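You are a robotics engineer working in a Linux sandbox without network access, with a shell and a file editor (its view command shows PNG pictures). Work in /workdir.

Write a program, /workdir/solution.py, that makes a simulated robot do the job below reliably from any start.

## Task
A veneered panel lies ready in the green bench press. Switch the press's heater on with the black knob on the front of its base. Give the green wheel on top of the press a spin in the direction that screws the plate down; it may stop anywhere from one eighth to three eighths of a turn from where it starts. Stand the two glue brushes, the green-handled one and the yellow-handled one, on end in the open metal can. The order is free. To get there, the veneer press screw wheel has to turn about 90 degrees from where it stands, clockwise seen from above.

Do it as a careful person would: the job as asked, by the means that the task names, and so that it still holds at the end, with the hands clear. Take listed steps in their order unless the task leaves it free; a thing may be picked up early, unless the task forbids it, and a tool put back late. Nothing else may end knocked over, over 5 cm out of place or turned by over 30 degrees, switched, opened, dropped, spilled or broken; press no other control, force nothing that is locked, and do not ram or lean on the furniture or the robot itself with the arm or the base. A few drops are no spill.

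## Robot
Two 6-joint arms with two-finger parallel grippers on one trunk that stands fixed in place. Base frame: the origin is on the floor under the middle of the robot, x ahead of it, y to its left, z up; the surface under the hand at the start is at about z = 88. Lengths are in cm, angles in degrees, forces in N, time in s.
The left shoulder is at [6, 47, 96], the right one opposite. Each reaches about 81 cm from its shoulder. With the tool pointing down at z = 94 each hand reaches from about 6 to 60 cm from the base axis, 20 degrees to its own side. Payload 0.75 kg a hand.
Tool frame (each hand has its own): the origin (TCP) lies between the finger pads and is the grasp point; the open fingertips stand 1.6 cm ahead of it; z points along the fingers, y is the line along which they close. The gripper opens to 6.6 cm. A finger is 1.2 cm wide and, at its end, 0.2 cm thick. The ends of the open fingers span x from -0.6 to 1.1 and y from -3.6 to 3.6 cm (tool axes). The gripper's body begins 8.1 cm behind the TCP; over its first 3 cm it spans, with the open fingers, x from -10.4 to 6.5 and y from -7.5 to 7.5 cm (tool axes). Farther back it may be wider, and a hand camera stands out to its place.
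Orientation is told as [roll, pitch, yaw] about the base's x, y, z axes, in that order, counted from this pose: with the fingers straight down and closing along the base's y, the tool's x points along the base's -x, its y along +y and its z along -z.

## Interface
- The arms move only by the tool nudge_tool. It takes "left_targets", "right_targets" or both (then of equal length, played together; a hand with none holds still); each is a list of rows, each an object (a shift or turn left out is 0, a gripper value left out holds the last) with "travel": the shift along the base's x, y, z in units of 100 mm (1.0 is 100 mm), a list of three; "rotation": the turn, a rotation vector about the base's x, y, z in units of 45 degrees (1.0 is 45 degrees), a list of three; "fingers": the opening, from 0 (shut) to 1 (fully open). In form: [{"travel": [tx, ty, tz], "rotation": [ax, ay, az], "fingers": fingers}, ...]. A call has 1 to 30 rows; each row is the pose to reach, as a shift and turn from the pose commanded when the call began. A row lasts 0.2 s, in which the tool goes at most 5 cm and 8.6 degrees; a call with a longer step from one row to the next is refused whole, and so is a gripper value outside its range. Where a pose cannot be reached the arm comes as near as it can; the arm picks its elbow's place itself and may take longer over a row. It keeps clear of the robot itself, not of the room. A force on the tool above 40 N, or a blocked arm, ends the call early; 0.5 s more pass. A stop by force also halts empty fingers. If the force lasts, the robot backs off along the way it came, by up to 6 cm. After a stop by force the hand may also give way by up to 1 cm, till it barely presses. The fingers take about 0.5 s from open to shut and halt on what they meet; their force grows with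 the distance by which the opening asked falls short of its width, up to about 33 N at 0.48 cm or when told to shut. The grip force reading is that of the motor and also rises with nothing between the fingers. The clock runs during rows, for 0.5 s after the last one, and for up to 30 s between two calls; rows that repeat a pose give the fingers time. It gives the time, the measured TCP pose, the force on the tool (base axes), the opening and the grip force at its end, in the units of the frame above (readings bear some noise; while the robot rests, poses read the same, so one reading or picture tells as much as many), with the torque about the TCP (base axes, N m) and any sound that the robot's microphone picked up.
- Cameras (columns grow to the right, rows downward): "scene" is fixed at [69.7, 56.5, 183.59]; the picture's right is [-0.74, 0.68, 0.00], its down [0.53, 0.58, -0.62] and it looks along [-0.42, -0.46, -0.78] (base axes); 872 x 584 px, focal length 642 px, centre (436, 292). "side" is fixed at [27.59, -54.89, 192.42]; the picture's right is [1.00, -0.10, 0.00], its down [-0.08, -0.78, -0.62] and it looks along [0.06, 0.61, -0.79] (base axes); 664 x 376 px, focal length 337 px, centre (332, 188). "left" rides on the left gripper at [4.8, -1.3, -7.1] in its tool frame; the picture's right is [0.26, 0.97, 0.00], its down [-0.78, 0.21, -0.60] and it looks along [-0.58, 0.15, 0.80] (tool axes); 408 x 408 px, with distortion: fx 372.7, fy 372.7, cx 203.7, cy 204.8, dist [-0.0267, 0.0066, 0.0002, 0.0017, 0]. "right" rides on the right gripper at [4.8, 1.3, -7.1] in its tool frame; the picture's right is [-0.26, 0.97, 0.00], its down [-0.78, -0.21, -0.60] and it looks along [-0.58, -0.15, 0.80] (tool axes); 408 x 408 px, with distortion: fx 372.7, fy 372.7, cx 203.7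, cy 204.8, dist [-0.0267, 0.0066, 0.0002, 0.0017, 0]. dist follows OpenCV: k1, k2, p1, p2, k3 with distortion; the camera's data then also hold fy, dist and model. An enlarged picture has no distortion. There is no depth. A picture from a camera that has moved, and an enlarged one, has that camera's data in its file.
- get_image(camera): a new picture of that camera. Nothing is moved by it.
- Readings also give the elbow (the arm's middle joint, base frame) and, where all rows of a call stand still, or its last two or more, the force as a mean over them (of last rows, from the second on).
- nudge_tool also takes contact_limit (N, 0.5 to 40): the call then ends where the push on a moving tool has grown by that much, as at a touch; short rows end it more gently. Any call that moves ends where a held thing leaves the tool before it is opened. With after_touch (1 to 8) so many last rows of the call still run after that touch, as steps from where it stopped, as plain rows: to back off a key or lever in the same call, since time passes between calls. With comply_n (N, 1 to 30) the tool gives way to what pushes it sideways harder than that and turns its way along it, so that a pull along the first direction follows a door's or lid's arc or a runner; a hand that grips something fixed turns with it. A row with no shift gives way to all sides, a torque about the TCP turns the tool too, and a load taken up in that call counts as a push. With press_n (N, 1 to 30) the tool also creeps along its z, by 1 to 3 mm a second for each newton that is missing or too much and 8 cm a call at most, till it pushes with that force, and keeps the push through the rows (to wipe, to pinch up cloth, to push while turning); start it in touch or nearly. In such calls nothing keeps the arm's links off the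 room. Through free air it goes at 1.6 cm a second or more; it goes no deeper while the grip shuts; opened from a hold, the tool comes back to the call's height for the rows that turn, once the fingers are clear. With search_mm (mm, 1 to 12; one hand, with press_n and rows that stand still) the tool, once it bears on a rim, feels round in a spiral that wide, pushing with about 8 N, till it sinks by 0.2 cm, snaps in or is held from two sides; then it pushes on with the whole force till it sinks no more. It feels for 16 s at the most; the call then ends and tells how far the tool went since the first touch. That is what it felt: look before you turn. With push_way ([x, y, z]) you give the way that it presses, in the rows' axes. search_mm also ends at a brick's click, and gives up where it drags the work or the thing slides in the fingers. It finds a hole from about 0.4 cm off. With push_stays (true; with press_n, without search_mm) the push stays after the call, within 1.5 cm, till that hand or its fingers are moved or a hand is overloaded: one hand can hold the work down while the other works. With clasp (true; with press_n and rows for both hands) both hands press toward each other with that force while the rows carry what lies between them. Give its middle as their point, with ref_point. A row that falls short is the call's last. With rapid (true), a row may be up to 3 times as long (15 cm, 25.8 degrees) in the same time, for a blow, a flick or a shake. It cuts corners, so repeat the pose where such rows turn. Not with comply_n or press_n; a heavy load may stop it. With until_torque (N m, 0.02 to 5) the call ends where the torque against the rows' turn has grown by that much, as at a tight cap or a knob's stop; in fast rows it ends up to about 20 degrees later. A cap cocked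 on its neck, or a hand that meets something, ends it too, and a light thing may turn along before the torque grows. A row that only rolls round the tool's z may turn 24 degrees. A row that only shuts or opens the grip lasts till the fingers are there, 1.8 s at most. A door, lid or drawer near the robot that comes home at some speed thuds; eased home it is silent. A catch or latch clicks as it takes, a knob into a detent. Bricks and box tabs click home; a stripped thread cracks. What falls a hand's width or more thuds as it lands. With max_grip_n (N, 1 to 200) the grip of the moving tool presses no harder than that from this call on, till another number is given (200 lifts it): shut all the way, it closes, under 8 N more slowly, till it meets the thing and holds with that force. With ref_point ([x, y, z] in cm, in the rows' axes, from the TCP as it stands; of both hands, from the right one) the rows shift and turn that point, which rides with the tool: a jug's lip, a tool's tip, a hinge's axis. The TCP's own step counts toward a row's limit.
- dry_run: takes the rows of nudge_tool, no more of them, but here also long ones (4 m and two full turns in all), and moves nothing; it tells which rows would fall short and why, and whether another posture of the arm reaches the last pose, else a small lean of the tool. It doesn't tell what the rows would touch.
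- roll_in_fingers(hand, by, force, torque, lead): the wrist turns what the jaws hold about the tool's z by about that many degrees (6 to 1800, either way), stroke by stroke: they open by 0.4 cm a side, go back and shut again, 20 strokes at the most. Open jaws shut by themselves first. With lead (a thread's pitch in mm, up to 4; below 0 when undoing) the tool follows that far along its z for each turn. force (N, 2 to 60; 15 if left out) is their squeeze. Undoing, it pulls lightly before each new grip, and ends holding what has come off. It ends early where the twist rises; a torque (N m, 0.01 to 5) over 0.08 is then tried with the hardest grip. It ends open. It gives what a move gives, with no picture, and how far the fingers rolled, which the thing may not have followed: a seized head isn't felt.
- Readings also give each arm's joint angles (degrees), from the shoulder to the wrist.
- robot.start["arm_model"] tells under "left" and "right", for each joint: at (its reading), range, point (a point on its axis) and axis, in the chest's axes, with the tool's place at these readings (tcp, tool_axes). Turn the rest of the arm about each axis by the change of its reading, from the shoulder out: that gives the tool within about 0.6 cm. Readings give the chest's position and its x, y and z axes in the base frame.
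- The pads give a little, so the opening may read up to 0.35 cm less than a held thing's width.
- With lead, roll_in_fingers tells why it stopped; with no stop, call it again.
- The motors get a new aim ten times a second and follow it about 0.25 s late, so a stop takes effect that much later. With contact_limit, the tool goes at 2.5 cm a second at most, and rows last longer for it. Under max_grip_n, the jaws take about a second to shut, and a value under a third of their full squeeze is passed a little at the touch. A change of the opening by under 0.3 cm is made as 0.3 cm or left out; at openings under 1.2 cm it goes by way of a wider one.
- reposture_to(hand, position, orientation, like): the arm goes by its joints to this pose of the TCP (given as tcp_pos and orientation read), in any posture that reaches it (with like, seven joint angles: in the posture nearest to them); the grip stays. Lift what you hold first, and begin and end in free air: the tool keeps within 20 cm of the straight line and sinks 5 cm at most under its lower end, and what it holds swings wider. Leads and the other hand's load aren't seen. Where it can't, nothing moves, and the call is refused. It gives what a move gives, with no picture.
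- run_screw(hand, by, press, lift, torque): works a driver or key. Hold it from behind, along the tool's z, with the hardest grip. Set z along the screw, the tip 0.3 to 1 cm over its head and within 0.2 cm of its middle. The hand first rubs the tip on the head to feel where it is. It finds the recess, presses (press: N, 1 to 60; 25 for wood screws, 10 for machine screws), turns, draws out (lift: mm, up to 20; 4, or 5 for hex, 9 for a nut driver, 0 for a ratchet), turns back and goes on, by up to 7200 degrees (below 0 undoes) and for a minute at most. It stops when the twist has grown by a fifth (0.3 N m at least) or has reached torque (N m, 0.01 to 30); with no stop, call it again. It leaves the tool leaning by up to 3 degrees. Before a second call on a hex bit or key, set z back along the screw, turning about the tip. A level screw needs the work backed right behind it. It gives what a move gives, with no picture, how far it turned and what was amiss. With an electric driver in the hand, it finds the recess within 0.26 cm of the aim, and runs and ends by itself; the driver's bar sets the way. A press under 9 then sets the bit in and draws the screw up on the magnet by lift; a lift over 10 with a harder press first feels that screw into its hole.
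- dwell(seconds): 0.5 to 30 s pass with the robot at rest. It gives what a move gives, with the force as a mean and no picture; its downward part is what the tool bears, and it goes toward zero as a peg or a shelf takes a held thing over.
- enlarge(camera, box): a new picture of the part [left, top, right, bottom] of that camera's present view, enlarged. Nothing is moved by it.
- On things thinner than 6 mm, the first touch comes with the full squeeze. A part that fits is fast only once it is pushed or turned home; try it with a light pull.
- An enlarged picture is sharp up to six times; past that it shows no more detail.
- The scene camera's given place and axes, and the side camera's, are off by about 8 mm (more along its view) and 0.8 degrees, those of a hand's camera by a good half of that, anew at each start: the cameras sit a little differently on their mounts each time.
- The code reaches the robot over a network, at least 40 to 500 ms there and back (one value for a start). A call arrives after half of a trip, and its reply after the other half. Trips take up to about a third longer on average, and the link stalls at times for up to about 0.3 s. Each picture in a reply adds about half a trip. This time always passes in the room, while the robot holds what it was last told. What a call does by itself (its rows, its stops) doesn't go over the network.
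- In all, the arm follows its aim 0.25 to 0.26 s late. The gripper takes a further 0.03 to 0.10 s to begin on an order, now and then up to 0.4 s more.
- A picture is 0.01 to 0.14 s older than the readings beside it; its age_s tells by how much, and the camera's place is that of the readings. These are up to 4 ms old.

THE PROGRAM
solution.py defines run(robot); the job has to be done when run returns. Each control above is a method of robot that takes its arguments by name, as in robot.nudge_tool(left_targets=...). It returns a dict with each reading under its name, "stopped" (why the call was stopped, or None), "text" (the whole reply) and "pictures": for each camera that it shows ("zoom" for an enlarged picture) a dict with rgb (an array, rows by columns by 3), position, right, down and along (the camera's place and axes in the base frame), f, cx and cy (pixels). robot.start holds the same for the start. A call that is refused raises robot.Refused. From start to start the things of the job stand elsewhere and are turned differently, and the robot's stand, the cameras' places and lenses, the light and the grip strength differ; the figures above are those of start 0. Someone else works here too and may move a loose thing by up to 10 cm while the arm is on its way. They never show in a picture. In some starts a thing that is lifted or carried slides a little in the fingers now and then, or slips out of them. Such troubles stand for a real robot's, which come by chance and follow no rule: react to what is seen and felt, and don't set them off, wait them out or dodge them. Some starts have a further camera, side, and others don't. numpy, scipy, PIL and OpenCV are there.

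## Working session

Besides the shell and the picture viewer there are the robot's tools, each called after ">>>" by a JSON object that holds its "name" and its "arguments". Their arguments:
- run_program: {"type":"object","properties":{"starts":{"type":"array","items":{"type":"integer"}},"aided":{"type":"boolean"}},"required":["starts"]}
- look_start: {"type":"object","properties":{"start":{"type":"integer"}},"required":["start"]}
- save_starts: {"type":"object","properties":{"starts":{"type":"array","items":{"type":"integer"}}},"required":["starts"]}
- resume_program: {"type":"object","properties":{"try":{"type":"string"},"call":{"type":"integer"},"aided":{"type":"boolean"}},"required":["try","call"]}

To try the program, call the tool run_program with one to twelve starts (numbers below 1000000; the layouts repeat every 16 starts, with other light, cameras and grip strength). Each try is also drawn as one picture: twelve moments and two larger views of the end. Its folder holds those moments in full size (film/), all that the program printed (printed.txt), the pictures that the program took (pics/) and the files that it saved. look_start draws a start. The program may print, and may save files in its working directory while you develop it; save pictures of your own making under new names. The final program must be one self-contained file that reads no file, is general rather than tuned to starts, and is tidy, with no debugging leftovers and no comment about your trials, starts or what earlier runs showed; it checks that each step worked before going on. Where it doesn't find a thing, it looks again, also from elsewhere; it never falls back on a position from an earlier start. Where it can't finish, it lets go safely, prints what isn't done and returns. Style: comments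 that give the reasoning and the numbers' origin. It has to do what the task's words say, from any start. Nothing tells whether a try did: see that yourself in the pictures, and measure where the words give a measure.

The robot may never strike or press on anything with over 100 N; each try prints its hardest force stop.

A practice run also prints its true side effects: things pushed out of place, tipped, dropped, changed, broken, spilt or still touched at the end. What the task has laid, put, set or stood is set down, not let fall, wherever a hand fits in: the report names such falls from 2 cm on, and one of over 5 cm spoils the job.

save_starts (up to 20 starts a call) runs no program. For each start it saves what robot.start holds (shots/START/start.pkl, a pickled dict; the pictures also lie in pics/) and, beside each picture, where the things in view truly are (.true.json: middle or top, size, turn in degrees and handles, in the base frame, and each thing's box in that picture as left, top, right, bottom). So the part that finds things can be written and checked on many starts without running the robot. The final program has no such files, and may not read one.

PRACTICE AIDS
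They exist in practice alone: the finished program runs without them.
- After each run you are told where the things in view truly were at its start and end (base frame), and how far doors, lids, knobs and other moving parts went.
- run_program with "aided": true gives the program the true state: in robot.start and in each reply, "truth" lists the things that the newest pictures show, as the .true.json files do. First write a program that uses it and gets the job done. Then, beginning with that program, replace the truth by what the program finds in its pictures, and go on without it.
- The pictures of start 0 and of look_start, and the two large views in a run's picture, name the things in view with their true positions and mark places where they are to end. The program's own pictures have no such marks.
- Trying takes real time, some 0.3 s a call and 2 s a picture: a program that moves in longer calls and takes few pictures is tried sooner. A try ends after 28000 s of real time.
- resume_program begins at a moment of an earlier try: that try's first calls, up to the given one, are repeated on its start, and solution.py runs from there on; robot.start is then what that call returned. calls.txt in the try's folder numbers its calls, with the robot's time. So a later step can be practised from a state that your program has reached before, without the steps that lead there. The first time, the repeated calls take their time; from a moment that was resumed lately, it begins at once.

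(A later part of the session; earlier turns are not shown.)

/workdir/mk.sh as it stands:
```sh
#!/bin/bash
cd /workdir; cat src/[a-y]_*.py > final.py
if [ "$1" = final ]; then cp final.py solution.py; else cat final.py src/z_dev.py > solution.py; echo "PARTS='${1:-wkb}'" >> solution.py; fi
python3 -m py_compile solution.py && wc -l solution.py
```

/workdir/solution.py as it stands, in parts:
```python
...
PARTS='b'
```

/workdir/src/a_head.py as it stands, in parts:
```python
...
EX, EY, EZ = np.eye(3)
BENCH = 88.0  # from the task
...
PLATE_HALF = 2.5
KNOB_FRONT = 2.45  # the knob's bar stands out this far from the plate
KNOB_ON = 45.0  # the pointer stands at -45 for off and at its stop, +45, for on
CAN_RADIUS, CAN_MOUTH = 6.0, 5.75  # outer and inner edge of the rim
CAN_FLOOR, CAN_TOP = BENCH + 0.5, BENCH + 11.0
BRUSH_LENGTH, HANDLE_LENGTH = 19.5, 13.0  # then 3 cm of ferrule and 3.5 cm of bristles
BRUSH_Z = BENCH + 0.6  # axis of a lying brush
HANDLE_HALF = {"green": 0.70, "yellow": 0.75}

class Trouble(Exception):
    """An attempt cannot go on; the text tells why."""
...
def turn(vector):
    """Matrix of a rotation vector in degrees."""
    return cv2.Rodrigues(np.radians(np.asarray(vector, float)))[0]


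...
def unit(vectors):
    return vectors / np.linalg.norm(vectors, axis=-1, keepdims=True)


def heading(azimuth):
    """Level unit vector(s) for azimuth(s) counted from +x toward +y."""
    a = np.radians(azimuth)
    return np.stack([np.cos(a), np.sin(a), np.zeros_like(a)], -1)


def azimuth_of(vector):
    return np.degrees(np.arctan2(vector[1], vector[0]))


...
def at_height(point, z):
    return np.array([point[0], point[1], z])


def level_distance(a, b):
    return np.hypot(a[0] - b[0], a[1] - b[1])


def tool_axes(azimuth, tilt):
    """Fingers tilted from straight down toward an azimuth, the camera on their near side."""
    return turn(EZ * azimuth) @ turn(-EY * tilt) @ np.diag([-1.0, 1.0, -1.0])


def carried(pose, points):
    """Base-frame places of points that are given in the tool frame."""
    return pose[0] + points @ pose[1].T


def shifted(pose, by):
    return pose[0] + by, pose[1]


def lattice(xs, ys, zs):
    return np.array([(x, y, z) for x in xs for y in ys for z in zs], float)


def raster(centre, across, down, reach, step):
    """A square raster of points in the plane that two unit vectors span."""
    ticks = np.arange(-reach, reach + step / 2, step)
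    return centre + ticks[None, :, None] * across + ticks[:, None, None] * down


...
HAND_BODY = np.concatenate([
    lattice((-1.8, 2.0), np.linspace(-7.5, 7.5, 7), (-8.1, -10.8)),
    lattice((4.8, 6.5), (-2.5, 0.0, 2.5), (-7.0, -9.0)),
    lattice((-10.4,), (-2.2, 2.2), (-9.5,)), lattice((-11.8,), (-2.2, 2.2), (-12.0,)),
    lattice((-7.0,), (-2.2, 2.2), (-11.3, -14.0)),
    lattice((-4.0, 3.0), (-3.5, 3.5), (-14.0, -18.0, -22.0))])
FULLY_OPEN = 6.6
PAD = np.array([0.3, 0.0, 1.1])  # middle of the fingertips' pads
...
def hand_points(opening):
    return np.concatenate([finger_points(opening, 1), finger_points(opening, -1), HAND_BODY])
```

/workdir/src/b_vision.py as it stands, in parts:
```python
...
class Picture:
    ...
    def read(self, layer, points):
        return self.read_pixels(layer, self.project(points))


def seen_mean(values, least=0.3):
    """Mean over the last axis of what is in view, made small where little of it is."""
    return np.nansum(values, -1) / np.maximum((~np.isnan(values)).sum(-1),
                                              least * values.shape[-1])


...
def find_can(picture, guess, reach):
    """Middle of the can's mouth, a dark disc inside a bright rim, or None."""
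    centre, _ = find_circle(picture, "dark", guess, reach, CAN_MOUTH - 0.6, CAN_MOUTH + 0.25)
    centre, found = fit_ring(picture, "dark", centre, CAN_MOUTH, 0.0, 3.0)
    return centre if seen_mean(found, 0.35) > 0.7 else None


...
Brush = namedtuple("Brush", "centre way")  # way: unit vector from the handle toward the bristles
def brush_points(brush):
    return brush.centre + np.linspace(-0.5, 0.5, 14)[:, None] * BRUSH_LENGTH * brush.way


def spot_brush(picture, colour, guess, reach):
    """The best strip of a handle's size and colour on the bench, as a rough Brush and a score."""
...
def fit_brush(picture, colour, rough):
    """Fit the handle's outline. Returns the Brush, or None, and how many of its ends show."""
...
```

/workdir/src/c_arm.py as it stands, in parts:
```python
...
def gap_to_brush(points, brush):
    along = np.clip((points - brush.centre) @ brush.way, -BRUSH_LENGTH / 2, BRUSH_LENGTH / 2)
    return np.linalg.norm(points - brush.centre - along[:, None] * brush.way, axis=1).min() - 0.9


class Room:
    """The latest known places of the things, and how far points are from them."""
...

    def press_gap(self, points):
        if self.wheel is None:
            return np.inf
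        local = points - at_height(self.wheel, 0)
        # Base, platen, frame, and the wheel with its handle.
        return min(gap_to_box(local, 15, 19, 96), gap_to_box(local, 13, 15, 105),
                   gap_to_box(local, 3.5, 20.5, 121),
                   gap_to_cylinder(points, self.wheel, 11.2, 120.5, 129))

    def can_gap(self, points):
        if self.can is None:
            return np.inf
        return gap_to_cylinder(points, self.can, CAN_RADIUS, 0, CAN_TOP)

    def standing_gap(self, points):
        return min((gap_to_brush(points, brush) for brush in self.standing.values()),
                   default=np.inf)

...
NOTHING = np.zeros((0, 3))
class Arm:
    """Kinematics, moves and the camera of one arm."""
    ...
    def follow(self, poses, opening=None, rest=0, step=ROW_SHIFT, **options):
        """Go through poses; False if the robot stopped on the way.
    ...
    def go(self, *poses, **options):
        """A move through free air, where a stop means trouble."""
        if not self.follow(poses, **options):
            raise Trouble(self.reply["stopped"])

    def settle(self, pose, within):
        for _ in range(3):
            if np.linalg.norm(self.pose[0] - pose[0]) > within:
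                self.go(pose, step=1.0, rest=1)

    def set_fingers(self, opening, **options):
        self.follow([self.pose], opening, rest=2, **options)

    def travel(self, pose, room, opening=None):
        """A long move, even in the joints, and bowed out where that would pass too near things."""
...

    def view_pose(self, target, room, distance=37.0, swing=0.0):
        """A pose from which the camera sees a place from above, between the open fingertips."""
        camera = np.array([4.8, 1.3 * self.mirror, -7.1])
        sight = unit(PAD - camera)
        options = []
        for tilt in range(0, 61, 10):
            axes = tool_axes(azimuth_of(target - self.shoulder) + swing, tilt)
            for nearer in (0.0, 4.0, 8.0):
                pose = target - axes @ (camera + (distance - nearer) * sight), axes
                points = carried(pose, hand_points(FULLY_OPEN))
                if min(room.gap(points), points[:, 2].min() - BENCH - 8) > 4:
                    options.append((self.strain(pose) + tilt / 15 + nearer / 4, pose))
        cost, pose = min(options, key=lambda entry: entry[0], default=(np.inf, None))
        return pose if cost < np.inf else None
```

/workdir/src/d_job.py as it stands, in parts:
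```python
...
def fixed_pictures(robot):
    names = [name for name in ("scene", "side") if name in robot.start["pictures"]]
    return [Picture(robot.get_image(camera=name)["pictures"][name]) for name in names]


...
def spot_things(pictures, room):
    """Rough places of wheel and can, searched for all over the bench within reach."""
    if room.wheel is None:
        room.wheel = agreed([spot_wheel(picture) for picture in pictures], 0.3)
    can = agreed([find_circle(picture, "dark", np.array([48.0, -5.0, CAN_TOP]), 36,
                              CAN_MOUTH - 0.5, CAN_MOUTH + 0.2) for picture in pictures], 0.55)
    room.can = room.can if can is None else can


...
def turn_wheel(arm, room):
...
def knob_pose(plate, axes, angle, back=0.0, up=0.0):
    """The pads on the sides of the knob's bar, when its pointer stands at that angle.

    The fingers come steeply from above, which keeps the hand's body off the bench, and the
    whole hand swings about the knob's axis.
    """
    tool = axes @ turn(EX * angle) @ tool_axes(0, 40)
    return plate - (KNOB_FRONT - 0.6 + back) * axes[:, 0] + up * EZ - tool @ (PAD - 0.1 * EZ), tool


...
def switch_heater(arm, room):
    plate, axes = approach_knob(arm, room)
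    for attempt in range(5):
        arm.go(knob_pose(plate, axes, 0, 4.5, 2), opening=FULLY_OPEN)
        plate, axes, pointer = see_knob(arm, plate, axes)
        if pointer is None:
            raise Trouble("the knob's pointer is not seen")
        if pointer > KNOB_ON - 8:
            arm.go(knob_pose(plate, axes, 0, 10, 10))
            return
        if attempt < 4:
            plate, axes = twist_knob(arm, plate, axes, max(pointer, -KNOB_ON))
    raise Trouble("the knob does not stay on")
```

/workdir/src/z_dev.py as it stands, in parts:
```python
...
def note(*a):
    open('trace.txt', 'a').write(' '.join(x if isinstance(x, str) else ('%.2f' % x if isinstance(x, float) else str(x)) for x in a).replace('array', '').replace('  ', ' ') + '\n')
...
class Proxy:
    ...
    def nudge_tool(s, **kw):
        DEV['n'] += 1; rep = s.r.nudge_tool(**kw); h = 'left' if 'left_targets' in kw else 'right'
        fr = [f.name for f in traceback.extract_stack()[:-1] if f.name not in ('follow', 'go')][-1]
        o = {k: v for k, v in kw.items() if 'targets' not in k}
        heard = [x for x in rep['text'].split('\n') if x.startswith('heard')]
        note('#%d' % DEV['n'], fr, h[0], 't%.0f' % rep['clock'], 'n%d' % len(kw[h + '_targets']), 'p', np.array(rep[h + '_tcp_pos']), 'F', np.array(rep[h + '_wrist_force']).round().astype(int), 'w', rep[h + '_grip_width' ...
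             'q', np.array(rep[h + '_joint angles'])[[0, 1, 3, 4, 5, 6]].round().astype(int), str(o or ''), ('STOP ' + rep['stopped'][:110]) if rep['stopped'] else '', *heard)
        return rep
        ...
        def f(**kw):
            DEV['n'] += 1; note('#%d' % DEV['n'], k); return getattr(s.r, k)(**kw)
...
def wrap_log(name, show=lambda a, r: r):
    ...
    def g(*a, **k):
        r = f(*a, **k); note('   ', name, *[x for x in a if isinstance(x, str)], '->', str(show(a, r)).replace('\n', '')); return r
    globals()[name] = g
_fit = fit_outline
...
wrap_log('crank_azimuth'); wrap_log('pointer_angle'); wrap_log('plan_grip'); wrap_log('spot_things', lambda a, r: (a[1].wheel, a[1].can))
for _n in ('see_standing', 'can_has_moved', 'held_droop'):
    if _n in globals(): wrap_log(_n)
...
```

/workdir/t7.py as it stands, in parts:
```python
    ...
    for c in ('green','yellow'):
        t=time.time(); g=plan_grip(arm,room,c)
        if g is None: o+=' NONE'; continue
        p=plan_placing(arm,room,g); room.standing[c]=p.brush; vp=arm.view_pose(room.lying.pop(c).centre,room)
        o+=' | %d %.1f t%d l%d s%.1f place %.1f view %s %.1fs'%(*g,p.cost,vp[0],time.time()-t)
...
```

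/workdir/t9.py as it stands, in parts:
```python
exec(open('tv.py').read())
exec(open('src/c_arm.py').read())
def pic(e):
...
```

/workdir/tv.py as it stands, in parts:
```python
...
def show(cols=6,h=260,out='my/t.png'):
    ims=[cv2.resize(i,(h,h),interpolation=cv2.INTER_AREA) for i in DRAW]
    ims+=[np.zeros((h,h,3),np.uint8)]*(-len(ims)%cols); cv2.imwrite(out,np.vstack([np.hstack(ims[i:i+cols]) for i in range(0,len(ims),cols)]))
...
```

```bash
cd /workdir && python3 - <<'EOF'
s=open('src/a_head.py').read()
s=s.replace("KNOB_FRONT = 2.45  #","KNOB_FRONT = 2.7  #").replace('"yellow": 0.75}','"yellow": 0.82}  # half the handles\' widths')
open('src/a_head.py','w').write(s)
s=open('src/d_job.py').read()
s=s.replace("(KNOB_FRONT - 0.6 + back)","(KNOB_FRONT - 0.85 + back)").replace("if pointer > KNOB_ON - 8:","if pointer > KNOB_ON - 6:")
open('src/d_job.py','w').write(s)

s=open('src/b_vision.py').read()
s+='''

def find_standing(picture, colour, can):
    """The brush of that colour that stands on the can's floor and leans on its rim, or None.

    All places of the foot and of the touch on the rim are tried, with either end down. The
    handle's colour has to show inside the can, which a brush that lies near it cannot do.
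    """
    floor = raster(np.zeros(3), EX, EY, 5.0, 0.5).reshape(-1, 3)
    feet = at_height(can, can[2] + CAN_FLOOR - CAN_TOP) + floor[np.linalg.norm(floor, axis=1) < 5.1]
    along = np.linspace(0.6, HANDLE_LENGTH - 0.6, 14)[:, None]
    best = (0.0, None)
    for rest in can + (CAN_MOUTH - 0.7) * heading(np.arange(0, 360, 4.0)):
        up = unit(rest - feet)
        for sign, handle in ((-1, along), (1, BRUSH_LENGTH - along)):
            points = feet[:, None] + handle * up[:, None]
            sight = points - picture.eye
            aside = 1.4 * unit(np.cross(sight, up[:, None]))
            contrast = picture.read(colour, points) - np.fmax(picture.read(colour, points + aside),
                                                              picture.read(colour, points - aside))
            # What lies under the rim shows only through the mouth.
            crossing = picture.eye + sight * (can[2] - picture.eye[2]) / sight[..., 2:]
            under = points[..., 2] < can[2]
            hidden = under & (np.linalg.norm(crossing - can, axis=-1) > CAN_MOUTH)
            matches = np.where(hidden, np.nan, np.tanh(8 * (contrast - 0.12)))
            score = np.nansum(matches, 1) * (np.nansum(matches * under, 1) > 1.5)
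            if score.max() > best[0]:
                k = score.argmax()
                best = score.max(), Brush(feet[k] + BRUSH_LENGTH / 2 * up[k], -sign * up[k])
    return best[1] if best[0] > 4.5 else None
'''
open('src/b_vision.py','w').write(s)

s=open('src/c_arm.py').read()
a=s.index('    def view_pose(')
s=s[:a]+'''    def aimed(self, target, axes, sight, distance):
        """The pose with these axes whose camera sees a place along a line of the tool frame."""
        return target - axes @ (np.array([4.8, 1.3 * self.mirror, -7.1]) + distance * unit(sight)), axes

    def view_pose(self, target, room, swing=0.0, steep=False):
        """A pose that shows a place from 37 cm, between the open fingertips, or None.

        The camera looks 29 degrees farther ahead than the fingers point; a steep view makes up for it.
        """
        options = []
        best_tilt = -20 if steep else 0
        for tilt in range(best_tilt, 61, 10):
            axes = tool_axes(azimuth_of(target - self.shoulder) + swing, tilt)
            for nearer in (0.0, 4.0, 8.0):
                pose = self.aimed(target, axes, np.array([-0.48, -0.14 * self.mirror, 0.87]), 37 - nearer)
                points = carried(pose, hand_points(FULLY_OPEN))
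                if min(room.gap(points), points[:, 2].min() - BENCH - 8) > 4:
                    options.append((self.strain(pose) + (tilt - best_tilt) / 15 + nearer / 4, pose))
        cost, pose = min(options, key=lambda entry: entry[0], default=(np.inf, None))
        return pose if cost < np.inf else None

    def feel_down(self, depth):
        """Creep down by about that much at most, until the hand bears on something.

        The joints' friction would set off a stop on force; pressing leaves it out. It creeps at
        1.6 cm a second, which is three rows for each cm.
        """
        self.follow([self.pose], rest=int(3 * depth), press_n=3, push_way=[0, 0, -1])


'''
open('src/c_arm.py','w').write(s)
EOF
cat > src/e_brush.py <<'EOF'
# ------------------------------------------------------------------ planning a brush's move

# A brush is gripped `length` from the end that will be its foot: sign is +1 where that is the
# bristles. The fingers tilt toward the foot, so that they point a little down, not up, once the
# brush is upright; they may also lean sideways, away from something near. The hand comes in
# along the brush, `slope` cm for each cm down, so that the camera sees all of it.
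Grip = namedtuple("Grip", "sign length tilt lean slope")
Placing = namedtuple("Placing", "cost look hover down brush")
GRASP_OPENING = 5.0
LOOK_HEIGHTS = (15.0, 7.0, 2.5)


def grasp_pose(brush, grip, height=0.0):
    """The pose that grips a lying brush, or the one that much higher on the way to it."""
    foot = grip.sign * unit(at_height(brush.way, 0))
    leaning = turn(foot * grip.lean)
    axes = leaning @ tool_axes(azimuth_of(foot), grip.tilt)
    point = brush.centre + grip.sign * brush.way * (BRUSH_LENGTH / 2 - grip.length)
    back = grip.slope * max(0.0, height - LOOK_HEIGHTS[-1])
    return point - axes @ PAD + height * leaning[:, 2] - back * foot, axes


def foot_way(grip):
    """Direction from the pads to the held brush's foot, in the tool frame."""
    return turn(EY * grip.tilt) @ -EX


def held_points(grip):
    along = np.linspace(grip.length - BRUSH_LENGTH, grip.length, 10)[:, None] * foot_way(grip)
    return (PAD + along[:, None] + lattice((-0.6, 0.6), (-0.9, 0.9), (-0.4, 0.4))).reshape(-1, 3)


def can_look_pose(arm, can, azimuth):
    """The pose that shows the can in the upper corner of the picture, which a held brush leaves free."""
    axes = tool_axes(azimuth, 58) @ turn(EZ * 180)
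    return arm.aimed(can, axes, np.array([-0.40, 0.22 * arm.mirror, 1.0]), 33.0)


def plan_placing(arm, room, grip):
    """The easiest way to stand a brush that is held so, or None.

    Its foot goes to the middle of the floor, or beside the other's foot, and it leans so that it
    is 3 cm from the middle at the mouth. Let go, it has only a little way left to the rim.
    """
    hull = hand_points(GRASP_OPENING)
    feet = at_height(room.can, CAN_FLOOR) + (1.8 * heading(np.arange(0, 360, 90.0))
                                             if room.standing else np.zeros((1, 3)))
    options = []
    for swing in (-75, -60, -45, -32, -20, -10, 10, 20, 32, 45, 60, 75):
        azimuth = azimuth_of(room.can - arm.shoulder) + swing
        upright = tool_axes(azimuth, 90 - grip.tilt) @ turn(EZ * 180)  # the camera on top
        look = can_look_pose(arm, room.can, azimuth)
        if room.gap(carried(look, np.concatenate([hull, held_points(grip)]))) < 1.5:
            continue
        # Leaning sideways is best: then the opening finger lowers the brush.
        for side, extra in ((90, 0), (-90, 0), (45, 0.3), (-45, 0.3), (0, 0.6), (135, 1), (-135, 1)):
            for foot in feet:
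                up = unit(at_height(room.can, CAN_TOP) + 3 * heading(azimuth + side) - foot)
                axes = turn(unit(np.cross(EZ, up)) * np.degrees(np.arccos(up[2]))) @ upright
                down = foot + grip.length * up - axes @ PAD, axes
                hover = shifted(down, (CAN_TOP + 3 - CAN_FLOOR) * EZ)
                strain = arm.strain(look, hover, down)
                if strain == np.inf:
                    continue
                low, high = carried(down, hull), carried(hover, hull)
                gap = min(room.can_gap(low), low[:, 2].min() - BENCH - 4,
                          room.press_gap(np.concatenate([low, high])) - 2)
                if gap < 0.7:
                    continue
                brush = Brush(foot + BRUSH_LENGTH / 2 * up, -grip.sign * up)
                line = brush_points(brush)
                swept = np.concatenate([line + rise * EZ for rise in (0, 4, 8, 13)])
                hand_gap = room.standing_gap(np.concatenate([low, low - 6 * axes[:, 2], (low + high) / 2]))
                # Its top should also stay out of the way to a brush that is still to be taken.
                free = min((level_distance(foot + BRUSH_LENGTH * up, other.centre)
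                            for other in room.lying.values()), default=np.inf)
                cost = (strain + extra + 1.5 * max(0, 2.5 - gap) + 2 * max(0, 3 - hand_gap)
                        + 1.5 * max(0, 2 - room.standing_gap(swept)) + 0.15 * max(0, 22 - free))
                options.append(Placing(cost, look, hover, down, brush))
    return min(options, key=lambda placing: placing.cost, default=None)


def grip_options(arm, room, brush):
    """All grips that the arm reaches and that keep the hand off the things nearby, with costs."""
    fingers = len(hand_points(GRASP_OPENING)) - len(HAND_BODY)
    # At 14.5 cm the pads lie on the handle or on the ferrule, and stay 4 cm over the can's rim.
    lengths = ((1, 14.5, 0), (-1, 14.5, 0), (1, 16.8, 0.8), (1, 12.5, 1.5), (-1, 12.3, 1.5))
    tilts = ((30, 0), (20, 0.3), (38, 0.6), (10, 0.8), (0, 1.5), (-10, 2.5))
    for sign, length, length_cost in lengths:
        for tilt, tilt_cost in tilts:
            full_slope = np.tan(np.radians(tilt + 7)) + 0.35
            for lean in (0, 10, -10, 20, -20, 28, -28):
                for share, slope_cost in ((1, 0), (0.5, 0.7), (0, 1.5)):
                    grip = Grip(sign, length, tilt, lean, share * full_slope)
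                    way_in = [grasp_pose(brush, grip, height) for height in LOOK_HEIGHTS + (0,)]
                    strain = arm.strain(*way_in)
                    if strain == np.inf:
                        continue
                    way_in += [grasp_pose(brush, grip, height) for height in (11, 4.7)]
                    points = np.array([carried(pose, hand_points(GRASP_OPENING)) for pose in way_in])
                    body_gap = points[:, fingers:, 2].min() - BENCH - 1.5
                    points = points.reshape(-1, 3)
                    gap = min([room.gap(points), room.press_gap(points) - 1.5, body_gap]
                              + [gap_to_brush(points, other) + 1.5 for other in room.lying.values()])
                    if gap > 0.3:
                        yield (strain + length_cost + tilt_cost + slope_cost + (lean / 12) ** 2
                               + 2 * max(0, 3 - gap)), grip


def plan_grip(arm, room, brush):
    """The grip that is easiest for taking the brush and standing it together, or None."""
    placings, best = {}, (np.inf, None)
    for cost, grip in sorted(grip_options(arm, room, brush)):
        if cost >= best[0]:
            break
        key = grip.length, grip.tilt
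        if key not in placings:
            placings[key] = plan_placing(arm, room, grip)
        if placings[key] is not None and cost + placings[key].cost < best[0]:
            best = cost + placings[key].cost, grip
    return best[1]


# ------------------------------------------------------------------------------- the brushes

def survey_brush(arm, room, colour, guess):
    """Look at a place from above until a whole handle of that colour is seen there, or None."""
    for swing in (0, 0, 30, -30):
        guess = at_height(guess, BRUSH_Z)
        pose = arm.view_pose(guess, room, swing)
        if pose is None:
            return None
        arm.travel(pose, room, FULLY_OPEN)
        picture = arm.look()
        rough, score = spot_brush(picture, colour, guess, 20)
        if score < 0.2:
            return None
        brush, ends = fit_brush(picture, colour, rough)
        if brush is not None and ends == 2 and level_distance(brush.centre, guess) < 12:
            # Taken from the same picture, the can and the other brush share the brush's error.
            can = find_can(picture, at_height(room.can, CAN_TOP), 12)
            if can is not None:
                room.move_can(can)
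            for other in set(HANDLE_HALF) - {colour} - set(room.standing):
                rough, score = spot_brush(picture, other, guess, 20)
                if score > 0.25:
                    room.lying[other] = rough
            return brush
        guess = rough.centre
    return None


def places_to_look(arm, room, colour):
    """Where the brush was, then where the fixed cameras suggest, then the whole bench."""
    if colour in room.lying:
        yield room.lying.pop(colour).centre
    arm.travel(arm.home, room, FULLY_OPEN)
    pictures = fixed_pictures(arm.robot)
    spot_things(pictures, room)
    hints = [spot_brush(picture, colour, np.array([48.0, -18.0, BRUSH_Z]), 32) for picture in pictures]
    for rough, score in sorted(hints, key=lambda hint: -hint[1]):
        if score > 0.2:
            yield rough.centre
    for reach, azimuths in ((42, (35, 5, 65)), (60, (60, 35, 10))):
        for azimuth in azimuths:
            yield arm.shoulder + reach * heading(arm.mirror * azimuth)


def find_brush(arm, room, colour):
    for guess in places_to_look(arm, room, colour):
        brush = survey_brush(arm, room, colour, guess)
        if brush is not None:
            return brush
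    raise Trouble("it is not seen on the bench")


def holds(arm):
    return 0.6 < arm.opening < 2.4  # handles and ferrules are 1.4 to 1.8 cm wide


def pick_brush(arm, room, colour, brush, grip):
    """Come down on the brush, looking at three heights, and lift it."""
    arm.travel(grasp_pose(brush, grip, LOOK_HEIGHTS[0]), room, FULLY_OPEN)
    for height, doubt in zip(LOOK_HEIGHTS, (7.0, 3.5, 2.5)):
        if height < LOOK_HEIGHTS[0]:
            arm.go(grasp_pose(brush, grip, height), opening=GRASP_OPENING, step=2.0)
        picture = arm.look()
        rough = brush
        if height == LOOK_HEIGHTS[0]:
            rough = spot_brush(picture, colour, at_height(brush.centre, BRUSH_Z), 8)[0]
            if rough.way @ brush.way < 0:
                rough = Brush(rough.centre - (BRUSH_LENGTH - HANDLE_LENGTH) * rough.way, -rough.way)
        seen, ends = fit_brush(picture, colour, rough)
        if (seen is None or not ends or level_distance(seen.centre, brush.centre) > doubt
                or seen.way @ brush.way < np.cos(np.radians(15))):
            arm.go(grasp_pose(brush, grip, LOOK_HEIGHTS[0]))
            raise Trouble("it does not lie where it was seen")
        brush = seen
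    arm.settle(grasp_pose(brush, grip, 2.0), 0.4)
    arm.feel_down(4.0)
    arm.set_fingers(0)
    arm.look()
    if not holds(arm):
        arm.set_fingers(GRASP_OPENING)
        arm.go(*(grasp_pose(brush, grip, height) for height in LOOK_HEIGHTS[::-1]))
        raise Trouble("the fingers missed it")
    arm.load = held_points(grip)
    arm.go(*(grasp_pose(brush, grip, height) for height in LOOK_HEIGHTS[::-1]), step=2.0)


def over_can(picture, places):
    """Whether the grey inside of the can shows at these places, and not the warm wood."""
    return seen_mean(np.tanh(8 * (0.3 - picture.read("warm", places).ravel())), 0.02) > 0.3


def stand_brush(arm, room, colour, grip):
    for _ in range(4):
        placing = plan_placing(arm, room, grip)
        arm.travel(placing.look, room)
        can = find_can(arm.look(), at_height(room.can, CAN_TOP), 12)
        if can is None:
            continue
        shift = at_height(can - room.can, 0)
        room.move_can(can)
        if np.linalg.norm(shift) > 4:
            continue
        hover, down = shifted(placing.hover, shift), shifted(placing.down, shift)
        arm.go(hover)
        over_can(arm.look(), raster(room.can, EX, EY, 3.0, 0.3))
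        arm.go(shifted(down, 3 * EZ), step=1.2)
        arm.feel_down(6.0)
        over_can(arm.look(), raster(at_height(room.can, CAN_FLOOR), EX, EY, 3.0, 0.3))
        place, axes = arm.pose
        for opening in (2.4, 3.6, 5.0, FULLY_OPEN):
            arm.set_fingers(opening)
        arm.load = NOTHING
        arm.look()
        up = -grip.sign * placing.brush.way
        aside = 2.5 * axes[:, 1] * (axes[:, 1] @ unit(at_height(up, 0)))
        arm.go((place + aside, axes), step=0.8)
        arm.go((place + aside - 7 * axes[:, 2], axes), (place + aside - 7 * axes[:, 2] + 9 * EZ, axes), step=2.0)
        room.standing[colour] = Brush(placing.brush.centre + shift, placing.brush.way)
        return


def see_into_can(arm, room, expected):
    """Note which brushes stand in the can; look from other sides while an expected one is missing."""
    seen = {}
    for swing in (0, 35, -35):
        pose = arm.view_pose(room.can, room, swing, steep=True)
        if pose is None:
            continue
        arm.travel(pose, room, FULLY_OPEN)
        picture = arm.look()
        can = find_can(picture, at_height(room.can, CAN_TOP), 12)
        if can is None:
            continue
        room.move_can(can)
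        for colour in set(HANDLE_HALF) - set(seen):
            brush = find_standing(picture, colour, can)
            if brush is not None:
                seen[colour] = Brush(brush.centre + room.can - can, brush.way)
        if set(expected) <= set(seen):
            break
    room.standing = seen


def move_brush(arm, room, colour):
    brush = find_brush(arm, room, colour)
    grip = plan_grip(arm, room, brush)
    if grip is None:
        raise Trouble("no grip reaches it")
    try:
        pick_brush(arm, room, colour, brush, grip)
    except Trouble:
        room.lying[colour] = brush
        raise
    stand_brush(arm, room, colour, grip)
    see_into_can(arm, room, room.standing)


def run(robot):
    left, right, room = Arm(robot, "left"), Arm(robot, "right"), Room()
    pictures = fixed_pictures(robot)
    spot_things(pictures, room)
    if "w" in PARTS: turn_wheel(left, room)
    if "k" in PARTS: switch_heater(left, room)
    left.travel(left.home, room)
    if "b" in PARTS:
      for colour in list(HANDLE_HALF) * 3:
        if colour in room.standing: continue
        try: move_brush(right, room, colour)
        except Trouble as trouble:
            print(colour, trouble); note('TROUBLE', str(trouble))
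            right.load = NOTHING
    right.travel(right.home, room)
EOF
python3 - <<'EOF'
s=open('/workdir/src/c_arm.py').read()
s=s.replace('''    def press_gap(self, points):''','''    def move_can(self, place):
        """Note a new place of the can; what stands in it goes along."""
        place = at_height(place, CAN_TOP)
        self.standing = {colour: Brush(brush.centre + place - self.can, brush.way)
                         for colour, brush in self.standing.items()}
        self.can = place

    def press_gap(self, points):''',1)
open('/workdir/src/c_arm.py','w').write(s)
s=open('/workdir/src/d_job.py').read()
s=s.replace("    room.can = room.can if can is None else can\n","    if can is not None:\n        room.move_can(can)\n")
open('/workdir/src/d_job.py','w').write(s)
s=open('/workdir/src/z_dev.py').read()
s=s.replace("('see_standing', 'can_has_moved', 'held_droop')","('find_standing', 'over_can')")
s=s.replace("'->', str(show(a, r)).replace('\\n', '')","'->', str(show(a, r)).replace('\\n', '').replace('Brush(centre=', '').replace('way=', '').replace('np.int64', '').replace('np.float64', '')")
s=s.replace("if f.name not in ('follow', 'go')]","if f.name not in ('follow', 'go')]").replace("o = {k: v for k, v in kw.items() if 'targets' not in k}","o = ' '.join('%s=%s' % (k, v) for k, v in kw.items() if 'targets' not in k and k != 'push_way')")
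open('/workdir/src/z_dev.py','w').write(s)
s=open('/workdir/t7.py').read()
s=s.replace("g=plan_grip(arm,room,c)","b=room.lying.pop(c); g=plan_grip(arm,room,b)").replace("arm.view_pose(room.lying.pop(c).centre,room)","arm.view_pose(room.can,room,0,True)")
open('/workdir/t7.py','w').write(s)
EOF
./mk.sh b; python3 t7.py
```

```text
1286 solution.py
 0 [0.1 0.1] [-0.   0.7] 0.5s | -1 14.5 t30 l0 s1.1 place 1.0 view [ 30.2 -17.3 121.4] 0.4s | -1 14.5 t30 l0 s1.1 place 2.2 view [ 30.2 -17.3 121.4] 1.1s
 1 [0.6 0.3] [1.  0.2] 0.5s | -1 14.5 t30 l0 s1.1 place 1.1 view [ 31.4 -12.5 118.1] 0.4s | 1 14.5 t30 l0 s1.1 place 2.9 view [ 31.4 -12.5 118.1] 1.4s
 2 [1.2 1.2] [0.4 0. ] 0.5s | 1 16.8 t20 l20 s0.9 place 0.5 view [ 30.7 -13.7 118.1] 0.4s | 1 16.8 t30 l0 s1.1 place 2.5 view [ 30.7 -13.7 118.1] 1.5s
 3 [-0.  0.] [0.3 0.1] 0.5s | -1 14.5 t30 l0 s1.1 place 1.0 view [ 21.3 -16.5 121.4] 0.5s | -1 14.5 t30 l0 s1.1 place 2.0 view [ 21.3 -16.5 121.4] 1.0s
 4 [0.5 0.2] [-0.1 -0.1] 0.5s | 1 14.5 t0 l-10 s0.0 place 1.2 view [ 22.3 -19.2 121.4] 0.4s | 1 16.8 t30 l0 s1.1 place 2.1 view [ 22.3 -19.2 121.4] 1.6s
 5 [ 0.1 -0. ] [0.2 0.2] 0.5s | -1 14.5 t20 l10 s0.9 place 1.0 view [ 27.6 -12.1 118.1] 0.5s | 1 16.8 t30 l0 s1.1 place 2.4 view [ 27.6 -12.1 118.1] 1.5s
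 6 [-0.1 -1.6] [-0.3 -1.5] 0.5s | -1 14.5 t38 l0 s1.3 place 1.1 view [ 32.1 -21.  121.4] 0.4s | 1 14.5 t30 l0 s1.1 place 2.2 view [ 32.1 -21.  121.4] 1.6s
 7 [-1.3  2. ] [-2.   0.6] 0.5s | -1 14.5 t30 l0 s1.1 place 1.0 view [ 26.8 -15.3 118.1] 0.3s | 1 14.5 t30 l0 s1.1 place 3.1 view [ 26.8 -15.3 118.1] 1.5s
 8 [ 0.1 -0.9] [ 0.2 -0.9] 0.5s | 1 16.8 t30 l10 s1.1 place 0.4 view [ 28.3 -22.8 121.4] 0.5s | 1 14.5 t20 l-10 s0.9 place 2.1 view [ 28.3 -22.8 121.4] 1.4s
 9 [-0.5  0.4] [-0.9  0.5] 0.5s | 1 14.5 t20 l-10 s0.9 place 1.0 view [ 26.7 -19.1 121.4] 0.4s | 1 14.5 t30 l0 s1.1 place 2.0 view [ 26.7 -19.1 121.4] 1.4s
10 [-0.6  0.4] [-0.8  0.1] 0.5s | 1 14.5 t30 l0 s1.1 place 1.1 view [ 34.9 -20.6 118.1] 0.5s | -1 14.5 t30 l0 s1.1 place 2.1 view [ 34.9 -20.6 118.1] 1.0s
11 [ 0.9 -0.8] [ 0.9 -0.9] 0.5s | -1 14.5 t30 l0 s1.1 place 1.1 view [ 28.3  -9.2 118.1] 0.5s | 1 14.5 t20 l0 s0.9 place 3.0 view [ 28.3  -9.2 118.1] 1.2s
12 [-0.5  0.3] [-0.6  0.9] 0.5s | 1 14.5 t20 l-10 s0.9 place 1.1 view [ 25.3 -19.7 121.4] 0.5s | 1 16.8 t30 l0 s1.1 place 2.0 view [ 25.3 -19.7 121.4] 1.3s
13 [ 0.3 -0.7] [ 0.4 -0.9] 0.5s | 1 14.5 t30 l0 s1.1 place 1.0 view [ 26.6 -16.9 118.1] 0.5s | 1 14.5 t20 l-10 s0.4 place 2.1 view [ 26.6 -16.9 118.1] 1.5s
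14 [-0.   0.6] [-0.5  0.9] 0.5s | -1 14.5 t30 l0 s1.1 place 1.0 view [ 23.6 -11.2 118.1] 0.5s | 1 16.8 t30 l0 s1.1 place 2.3 view [ 23.6 -11.2 118.1] 1.5s
15 [-0.7 -0.3] [-0.9 -0.9] 0.5s | 1 14.5 t30 l0 s1.1 place 1.0 view [ 20.7 -21.2 121.4] 0.6s | -1 14.5 t20 l0 s0.9 place 2.1 view [ 20.7 -21.2 121.4] 1.4s
```

>>> {"name": "run_program", "arguments": {"starts": [0,2,4], "aided": true}}

```text
start 0: the program ran to its end; ended at 101 s after 71 calls; force stops 0; side effects: none; picture: runs/015_start0/film.png
truly, at the start (base frame, cm): veneer press heater switch middle [46.8, 36.0, 91.6], turned to -0.0 degrees (shut 0.0, open 90.0); veneer press screw wheel middle [62.7, 23.0, 122.3], turned to 0.0 degrees (shut 0.0, open 1800.0); glue brush middle [33.9, -11.6, 88.6], turned 105.0 degrees; boiler can middle [45.0, -8.0, 93.5], turned 0.0 degrees; hide glue brush middle [35.7, -27.2, 88.6], turned 7.0 degrees; glue rag middle [35.3, -44.7, 88.3], its own corners [[26.9, -52.5, 88.4], [42.6, -53.0, 88.3], [43.4, -37.3, 88.3], [27.7, -36.8, 88.4]], 100% lying open; brad tacker trigger middle [60.8, -67.0, 104.3], slid to -0.0 (shut 0.0, open 0.4); veneer press platen middle [63.0, 23.0, 103.2], slid to 0.0 (shut 0.0, open 4.0); brad tacker safety nose middle [57.6, -67.0, 89.1], slid to -0.0 (shut 0.0, open 0.4); tack cloth middle [36.2, 73.3, 80.3], its own corners [[28.6, 63.9, 80.4], [45.2, 65.7, 80.4], [43.6, 82.3, 80.3], [27.0, 80.5, 80.4]], 100% lying open
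truly, at the end (base frame, cm): veneer press heater switch middle [46.8, 36.0, 91.6], turned to -0.0 degrees (shut 0.0, open 90.0); veneer press screw wheel middle [62.7, 23.0, 122.3], turned to 0.0 degrees (shut 0.0, open 1800.0); glue brush middle [44.6, -5.6, 96.6], turned -50.0 degrees; boiler can middle [45.0, -8.0, 93.5], turned 0.0 degrees; hide glue brush middle [33.5, -30.9, 88.6], turned 8.0 degrees; glue rag middle [35.3, -44.7, 88.3], its own corners [[26.9, -52.5, 88.4], [42.6, -53.0, 88.3], [43.4, -37.3, 88.3], [27.7, -36.8, 88.4]], 100% lying open; brad tacker trigger middle [60.8, -67.0, 104.3], slid to -0.0 (shut 0.0, open 0.4); veneer press platen middle [63.0, 23.0, 103.2], slid to 0.0 (shut 0.0, open 4.0); brad tacker safety nose middle [57.6, -67.0, 89.1], slid to -0.0 (shut 0.0, open 0.4); tack cloth middle [36.2, 73.3, 80.3], its own corners [[28.6, 63.9, 80.4], [45.2, 65.7, 80.4], [43.6, 82.3, 80.3], [27.0, 80.5, 80.4]], 100% lying open
truly, parts that move: veneer press heater switch turns from 0 (shut) to 90 (open) degrees: -0 at the start, -0 to -0 on the way, -0 at the end; veneer press screw wheel turns from 0 (shut) to 1800 (open) degrees: 0 at the start, 0 to 0 on the way, 0 at the end; brad tacker trigger slides from 0 (shut) to 4 (open) mm: -0 at the start, -0 to -0 on the way, -0 at the end; veneer press platen slides from 0 (shut) to 40 (open) mm: 0 at the start, 0 to 0 on the way, 0 at the end; brad tacker safety nose slides from 0 (shut) to 4 (open) mm: -0 at the start, -0 to -0 on the way, -0 at the end
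yellow stopped in row 7 (right hand): the held thing left the tool; the commanded pose is now the measured one
yellow it does not lie where it was seen
yellow stopped in row 6 (right hand): the held thing left the tool; the commanded pose is now the measured one

start 2: the program ran to its end; ended at 117 s after 64 calls; force stops 0; side effects: none; picture: runs/015_start2/film.png
truly, at the start (base frame, cm): veneer press heater switch middle [56.8, 36.0, 91.6], turned to -0.0 degrees (shut 0.0, open 90.0); veneer press screw wheel middle [72.7, 23.0, 122.3], turned to 0.0 degrees (shut 0.0, open 1800.0); glue brush middle [49.5, -16.2, 88.6], turned 153.0 degrees; boiler can middle [47.4, -0.9, 93.5], turned -84.0 degrees; hide glue brush middle [53.1, -27.0, 88.6], turned 178.0 degrees; glue rag middle [45.3, -44.7, 88.3], its own corners [[36.9, -52.5, 88.4], [52.6, -53.0, 88.3], [53.4, -37.3, 88.3], [37.7, -36.8, 88.4]], 100% lying open
truly, at the end (base frame, cm): veneer press heater switch middle [56.8, 36.0, 91.6], turned to -0.0 degrees (shut 0.0, open 90.0); veneer press screw wheel middle [72.7, 23.0, 122.3], turned to 0.0 degrees (shut 0.0, open 1800.0); glue brush middle [46.7, 0.2, 96.9], turned 111.0 degrees; boiler can middle [48.3, -2.9, 93.5], turned -87.0 degrees; hide glue brush middle [51.0, -2.7, 96.5], turned 35.0 degrees; glue rag middle [45.3, -44.7, 88.3], its own corners [[36.9, -52.5, 88.4], [52.6, -53.0, 88.3], [53.4, -37.3, 88.3], [37.7, -36.8, 88.4]], 100% lying open
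truly, parts that move: veneer press heater switch turns from 0 (shut) to 90 (open) degrees: -0 at the start, -0 to -0 on the way, -0 at the end; veneer press screw wheel turns from 0 (shut) to 1800 (open) degrees: 0 at the start, 0 to 0 on the way, 0 at the end; veneer press platen slides from 0 (shut) to 40 (open) mm: 0 at the start, 0 to 0 on the way, 0 at the end

start 4: the program ran to its end; ended at 97 s after 51 calls; force stops 0; side effects: none; picture: runs/015_start4/film.png
truly, at the start (base frame, cm): veneer press heater switch middle [46.8, 36.0, 91.6], turned to -0.0 degrees (shut 0.0, open 90.0); veneer press screw wheel middle [62.7, 23.0, 122.3], turned to 0.0 degrees (shut 0.0, open 1800.0); glue brush middle [45.3, -19.0, 88.6], turned 0.0 degrees; boiler can middle [35.7, -8.0, 93.5], turned 169.0 degrees; hide glue brush middle [38.7, -24.4, 88.6], turned 171.0 degrees; glue rag middle [35.3, -44.7, 88.3], its own corners [[26.9, -52.5, 88.4], [42.6, -53.0, 88.3], [43.4, -37.3, 88.3], [27.7, -36.8, 88.4]], 100% lying open; brad tacker trigger middle [60.8, -67.0, 104.3], slid to -0.0 (shut 0.0, open 0.4); veneer press platen middle [63.0, 23.0, 103.2], slid to 0.0 (shut 0.0, open 4.0); brad tacker safety nose middle [57.6, -67.0, 89.1], slid to -0.0 (shut 0.0, open 0.4); tack cloth middle [36.2, 73.3, 80.3], its own corners [[28.6, 63.9, 80.4], [45.2, 65.7, 80.4], [43.6, 82.3, 80.3], [27.0, 80.5, 80.4]], 100% lying open; sander battery middle [41.0, -88.0, 101.0], turned -90.0 degrees
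truly, at the end (base frame, cm): veneer press heater switch middle [46.8, 36.0, 91.6], turned to -0.0 degrees (shut 0.0, open 90.0); veneer press screw wheel middle [62.7, 23.0, 122.3], turned to 0.0 degrees (shut 0.0, open 1800.0); glue brush middle [45.3, -18.9, 88.6], turned 0.0 degrees; boiler can middle [35.7, -8.0, 93.5], turned 169.0 degrees; hide glue brush middle [33.5, -4.7, 97.7], turned 136.0 degrees; glue rag middle [35.3, -44.7, 88.3], its own corners [[26.9, -52.5, 88.4], [42.6, -53.0, 88.3], [43.4, -37.3, 88.3], [27.7, -36.8, 88.4]], 100% lying open; brad tacker trigger middle [60.8, -67.0, 104.3], slid to -0.0 (shut 0.0, open 0.4); veneer press platen middle [63.0, 23.0, 103.2], slid to 0.0 (shut 0.0, open 4.0); brad tacker safety nose middle [57.6, -67.0, 89.1], slid to -0.0 (shut 0.0, open 0.4); sander battery middle [41.0, -88.0, 101.0], turned -90.0 degrees; tack cloth middle [36.2, 73.3, 80.3], its own corners [[28.6, 63.9, 80.4], [45.2, 65.7, 80.4], [43.6, 82.3, 80.3], [27.0, 80.5, 80.4]], 100% lying open
truly, parts that move: veneer press heater switch turns from 0 (shut) to 90 (open) degrees: -0 at the start, -0 to -0 on the way, -0 at the end; veneer press screw wheel turns from 0 (shut) to 1800 (open) degrees: 0 at the start, 0 to 0 on the way, 0 at the end; brad tacker trigger slides from 0 (shut) to 4 (open) mm: -0 at the start, -0 to -0 on the way, -0 at the end; veneer press platen slides from 0 (shut) to 40 (open) mm: 0 at the start, 0 to 0 on the way, 0 at the end; brad tacker safety nose slides from 0 (shut) to 4 (open) mm: -0 at the start, -0 to -0 on the way, -0 at the end
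green the fingers missed it
```

```bash
cd /workdir && cat > tr.sh <<'EOF'
#!/bin/bash
# tr.sh RUN [from] [to]: compact trace
sed -n "/^#${2:-1} /,/^#${3:-9999} /p" runs/$1/trace.txt | grep -v -E "camera_shift|pic (scene|side) $|pic (right|left) $" | sed -E "s/ +/ /g; s/\(\[ ?/[/g; s/\]\)/]/g; s/, / /g; s/ 0\)/)/g; s/stopped in row/row/; s/\(right hand\): //" | cut -c1-${W:-170}
EOF
chmod +x tr.sh; ./tr.sh 015_start0 13 58
```

```text
#13 pick_brush r t16 n4 p [ 35.02 -18.38 92.12] F [2 0 7] w 5.00 q [ 31 10 111 35 56 -93] 
 fit_brush green -> ([33.65 -13.12 88.22] [0.26 -0.96 0.08]) (2))| x [0.22 4.34 0. ] on 38/38
#15 settle r t18 n2 p [ 34.88 -17.95 91.6 ] F [-1 -2 4] w 5.00 q [ 32 10 111 36 55 -94] 
#16 feel_down r t21 n13 p [ 34.96 -17.84 90.1 ] F [3 0 7] w 5.00 q [ 32 12 112 37 53 -96] press_n=3 
#17 set_fingers r t22 n3 p [ 34.92 -17.78 90.01] F [1 1 7] w 1.52 q [ 32 12 112 37 53 -96] 
#18 pic right [('g' [33.8 -11.6 88.6] 104.0 1) ('b' [45.0 -8.0 93.5] 0.0) ('h' [35.7 -27.2 88.6] 7.0)]
#19 pick_brush r t25 n12 p [ 38.56 -31.04 103.06] F [ 0 2 -10] w 1.52 q [ 10 2 98 30 86 -98] 
#20 travel r t30 n21 p [ 29.68 -4.53 118.45] F [ -1 -12 -6] w 1.52 q [ 79 7 75 -53 75 -111] 
#21 pic right [('g' [32.1 -4.4 111.8] 21.0 93) ('b' [45.0 -8.0 93.5] 0.0) ('h' [35.7 -27.2 88.6] 7.0)]
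 find_can -> [45.86 -7.93 99.64]| x [-1.06 -2.49] on 57/57
#22 stand_brush r t32 n5 p [ 43.59 -4.34 115.84] F [-10 -19 -9] w 1.52 q [ 64 22 60 -55 71 -130] 
#23 pic right [('g' [46.6 -6.0 109.1] -65.0 93) ('b' [45.0 -8.0 93.5] 0.0) ('h' [35.7 -27.2 88.6] 7.0)]
 over_can -> True
#24 stand_brush r t34 n9 p [ 44.29 -3.95 106.37] F [0 4 6] w 1.52 q [ 64 24 76 -63 60 -113] 
#25 feel_down r t38 n19 p [ 44.47 -3.96 104.72] F [1 5 8] w 1.52 q [ 64 24 79 -66 58 -108] press_n=3 
#26 pic right [('g' [47.4 -5.8 98.0] -63.0 94) ('b' [45.0 -8.0 93.5] 0.0) ('h' [35.7 -27.2 88.6] 7.0)]
 over_can -> True
#27 set_fingers r t41 n3 p [ 44.47 -3.93 104.75] F [-1 -2 0] w 2.41 q [ 64 24 79 -66 58 -108] 
#28 set_fingers r t42 n3 p [ 44.47 -3.92 104.77] F [ 0 -3 0] w 3.63 q [ 64 24 79 -66 58 -108] 
#29 set_fingers r t43 n3 p [ 44.45 -3.95 104.75] F [-1 -5 -2] w 5.00 q [ 64 24 79 -66 59 -108] 
#30 set_fingers r t45 n3 p [ 44.45 -3.94 104.77] F [-2 -5 -2] w 6.59 q [ 64 24 79 -66 59 -108] 
#31 pic right [('g' [47.0 -4.4 97.7] -64.0 90) ('b' [45.0 -8.0 93.5] 0.0) ('h' [35.7 -27.2 88.6] 7.0)]
#32 stand_brush r t46 n3 p [ 44.03 -2.03 102.96] F [ -7 -19 -4] w 6.59 q [ 65 29 75 -65 60 -109] 
#33 stand_brush r t48 n9 p [ 38.03 -1.13 114.65] F [ 0 -4 -9] w 6.59 q [ 72 24 60 -60 76 -124] 
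#34 travel r t54 n26 p [ 28.59 -19.56 119.67] F [ 8 14 11] w 6.59 q [52 -7 73 -4 97 9] 
#35 pic right [('g' [44.6 -5.6 96.6] -50.0 117) ('b' [45.0 -8.0 93.5] 0.0) ('h' [35.7 -27.2 88.6] 7.0)]
 find_can -> [46.54 -9.36 98.62]| x [-2.83 -1.26] on 66/72
 find_standing green -> [45.89 -11.98 95.43] [-0.58 -0.32 0.75])
 find_standing yellow -> None
#36 travel r t56 n5 p [ 24.43 -31.97 114.06] F [9 8 8] w 6.59 q [ 39 -21 96 0 104 9] 
 spot_brush yellow -> ([37.2  -29.11 88.6 ] -176 0.6)
 fit_brush yellow -> ([36.82 -29.2  88.81] [-1.  -0.09 -0.01]) (2))| x [ 1.12 -0.75 0. ] on 38/38
 find_can -> [46.54 -9.65 98.06]| x [-3.75 -0.84] on 53/53
 plan_grip -> Grip(sign=-1 length=14.5 tilt=30 lean=0 slope=(1.1035540501027943))
#38 travel r t60 n7 p [ 17.64 -31.22 104.98] F [ 2 10 7] w 6.59 q [ 83 -40 131 -29 84 80] 
 spot_brush yellow -> ([47.76 -26.37 88.6 ] 4 0.33)
 fit_brush yellow -> ([36.7  -27.72 90.5 ] [-0.99 -0.1  -0.05]) (2))| x [ 1.77 -3.05 0.01] on 38/38
#40 pick_brush r t62 n6 p [ 26.6 -28.82 98.86] F [-2 2 7] w 5.00 q [ 58 -28 136 -29 55 66] 
 fit_brush yellow -> ([36.42 -27.52 89.23] [-0.99 -0.12 -0.04]) (2))| x [ 0.86 -2.22 -0. ] on 38/38
#42 pick_brush r t63 n4 p [ 31.53 -28.05 92.55] F [-1 1 8] w 5.00 q [ 49 -14 137 -33 38 65] 
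 fit_brush yellow -> ([36.45 -27.12 88.52] [-0.99 -0.13 -0.04]) (2))| x [ 0.86 -2.53 0.01] on 38/38
#44 settle r t64 n3 p [ 31.53 -27.88 91.34] F [0 0 8] w 5.00 q [ 49 -12 139 -35 35 67] 
#45 feel_down r t68 n13 p [ 31.48 -27.84 90.46] F [0 2 8] w 5.00 q [ 49 -11 140 -37 33 69] press_n=3 
#46 set_fingers r t69 n3 p [ 31.48 -27.86 90.41] F [-3 -2 8] w 1.70 q [ 49 -10 140 -37 33 69] 
#47 pic right [('g' [44.6 -5.6 96.6] -50.0 117) ('b' [45.0 -8.0 93.5] 0.0) ('h' [35.8 -27.4 88.6] 8.0)]
#48 pick_brush r t72 n11 p [ 24.22 -29.06 97.53] F [ 0 -3 0] w 0.00 q [ 63 -28 138 -29 58 68] STOP row 7 the held thing left the tool; the commanded pose is now the measu
TROUBLE row 7 the held thing left the tool; the commanded pose is now the measured one
#49 travel r t74 n7 p [ 23.82 -32.3 113.31] F [ -8 -5 -12] w 6.59 q [ 39 -23 98 0 104 9] 
#50 pic right [('g' [44.6 -5.6 96.6] -50.0 117) ('b' [45.0 -8.0 93.5] 0.0) ('h' [30.9 -28.2 88.6] 8.0)]
 spot_brush yellow -> ([32.28 -29.83 88.6 ] -176 0.66)
 fit_brush yellow -> ([32.11 -30.11 88.44] [-0.99 -0.12 -0.02]) (2))| x [ 2.82 -1.02 -0. ] on 38/38
 find_can -> [46.49 -9.64 98.13]| x [-3.75 -0.84] on 53/53
 plan_grip -> Grip(sign=-1 length=14.5 tilt=20 lean=0 slope=(0.8595254494944288))
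#51 travel r t76 n5 p [ 16.68 -31.78 104.72] F [3 9 8] w 6.59 q [ 75 -40 129 -18 85 68] 
 spot_brush yellow -> ([33.89 -28.56 88.6 ] -172 0.39)
 fit_brush yellow -> ([32.02 -29.1  89.91] [-0.99 -0.13 -0.04]) (2))| x [-0.67 -2.51 0. ] on 38/38
#53 pick_brush r t78 n5 p [ 23.18 -30.31 98.43] F [-2 2 8] w 4.96 q [ 57 -31 136 -17 62 56] 
 fit_brush yellow -> ([31.87 -28.81 88.8 ] [-0.99 -0.14 -0.04]) (2))| x [ 0.86 -2.43 -0. ] on 38/38
#55 pick_brush r t80 n4 p [ 27.09 -29.42 92.13] F [-1 3 8] w 4.96 q [ 49 -18 139 -18 45 52] 
#56 pic right [('g' [44.6 -5.6 96.6] -50.0 117) ('b' [45.0 -8.0 93.5] 0.0) ('h' [36.2 -30.2 88.6] 8.0)]
 fit_brush yellow -> (None (0))| x [-0.43 -1.37 0. ] on 14/38
#57 pick_brush r t81 n5 p [ 16.53 -31.09 103.81] F [ 2 2 -8] w 4.96 q [ 76 -38 129 -18 83 68] 
TROUBLE it does not lie where it was seen
#58 travel r t83 n5 p [ 19.29 -34.01 114.01] F [ -6 -5 -12] w 6.59 q [ 43 -31 103 1 107 11] 
```

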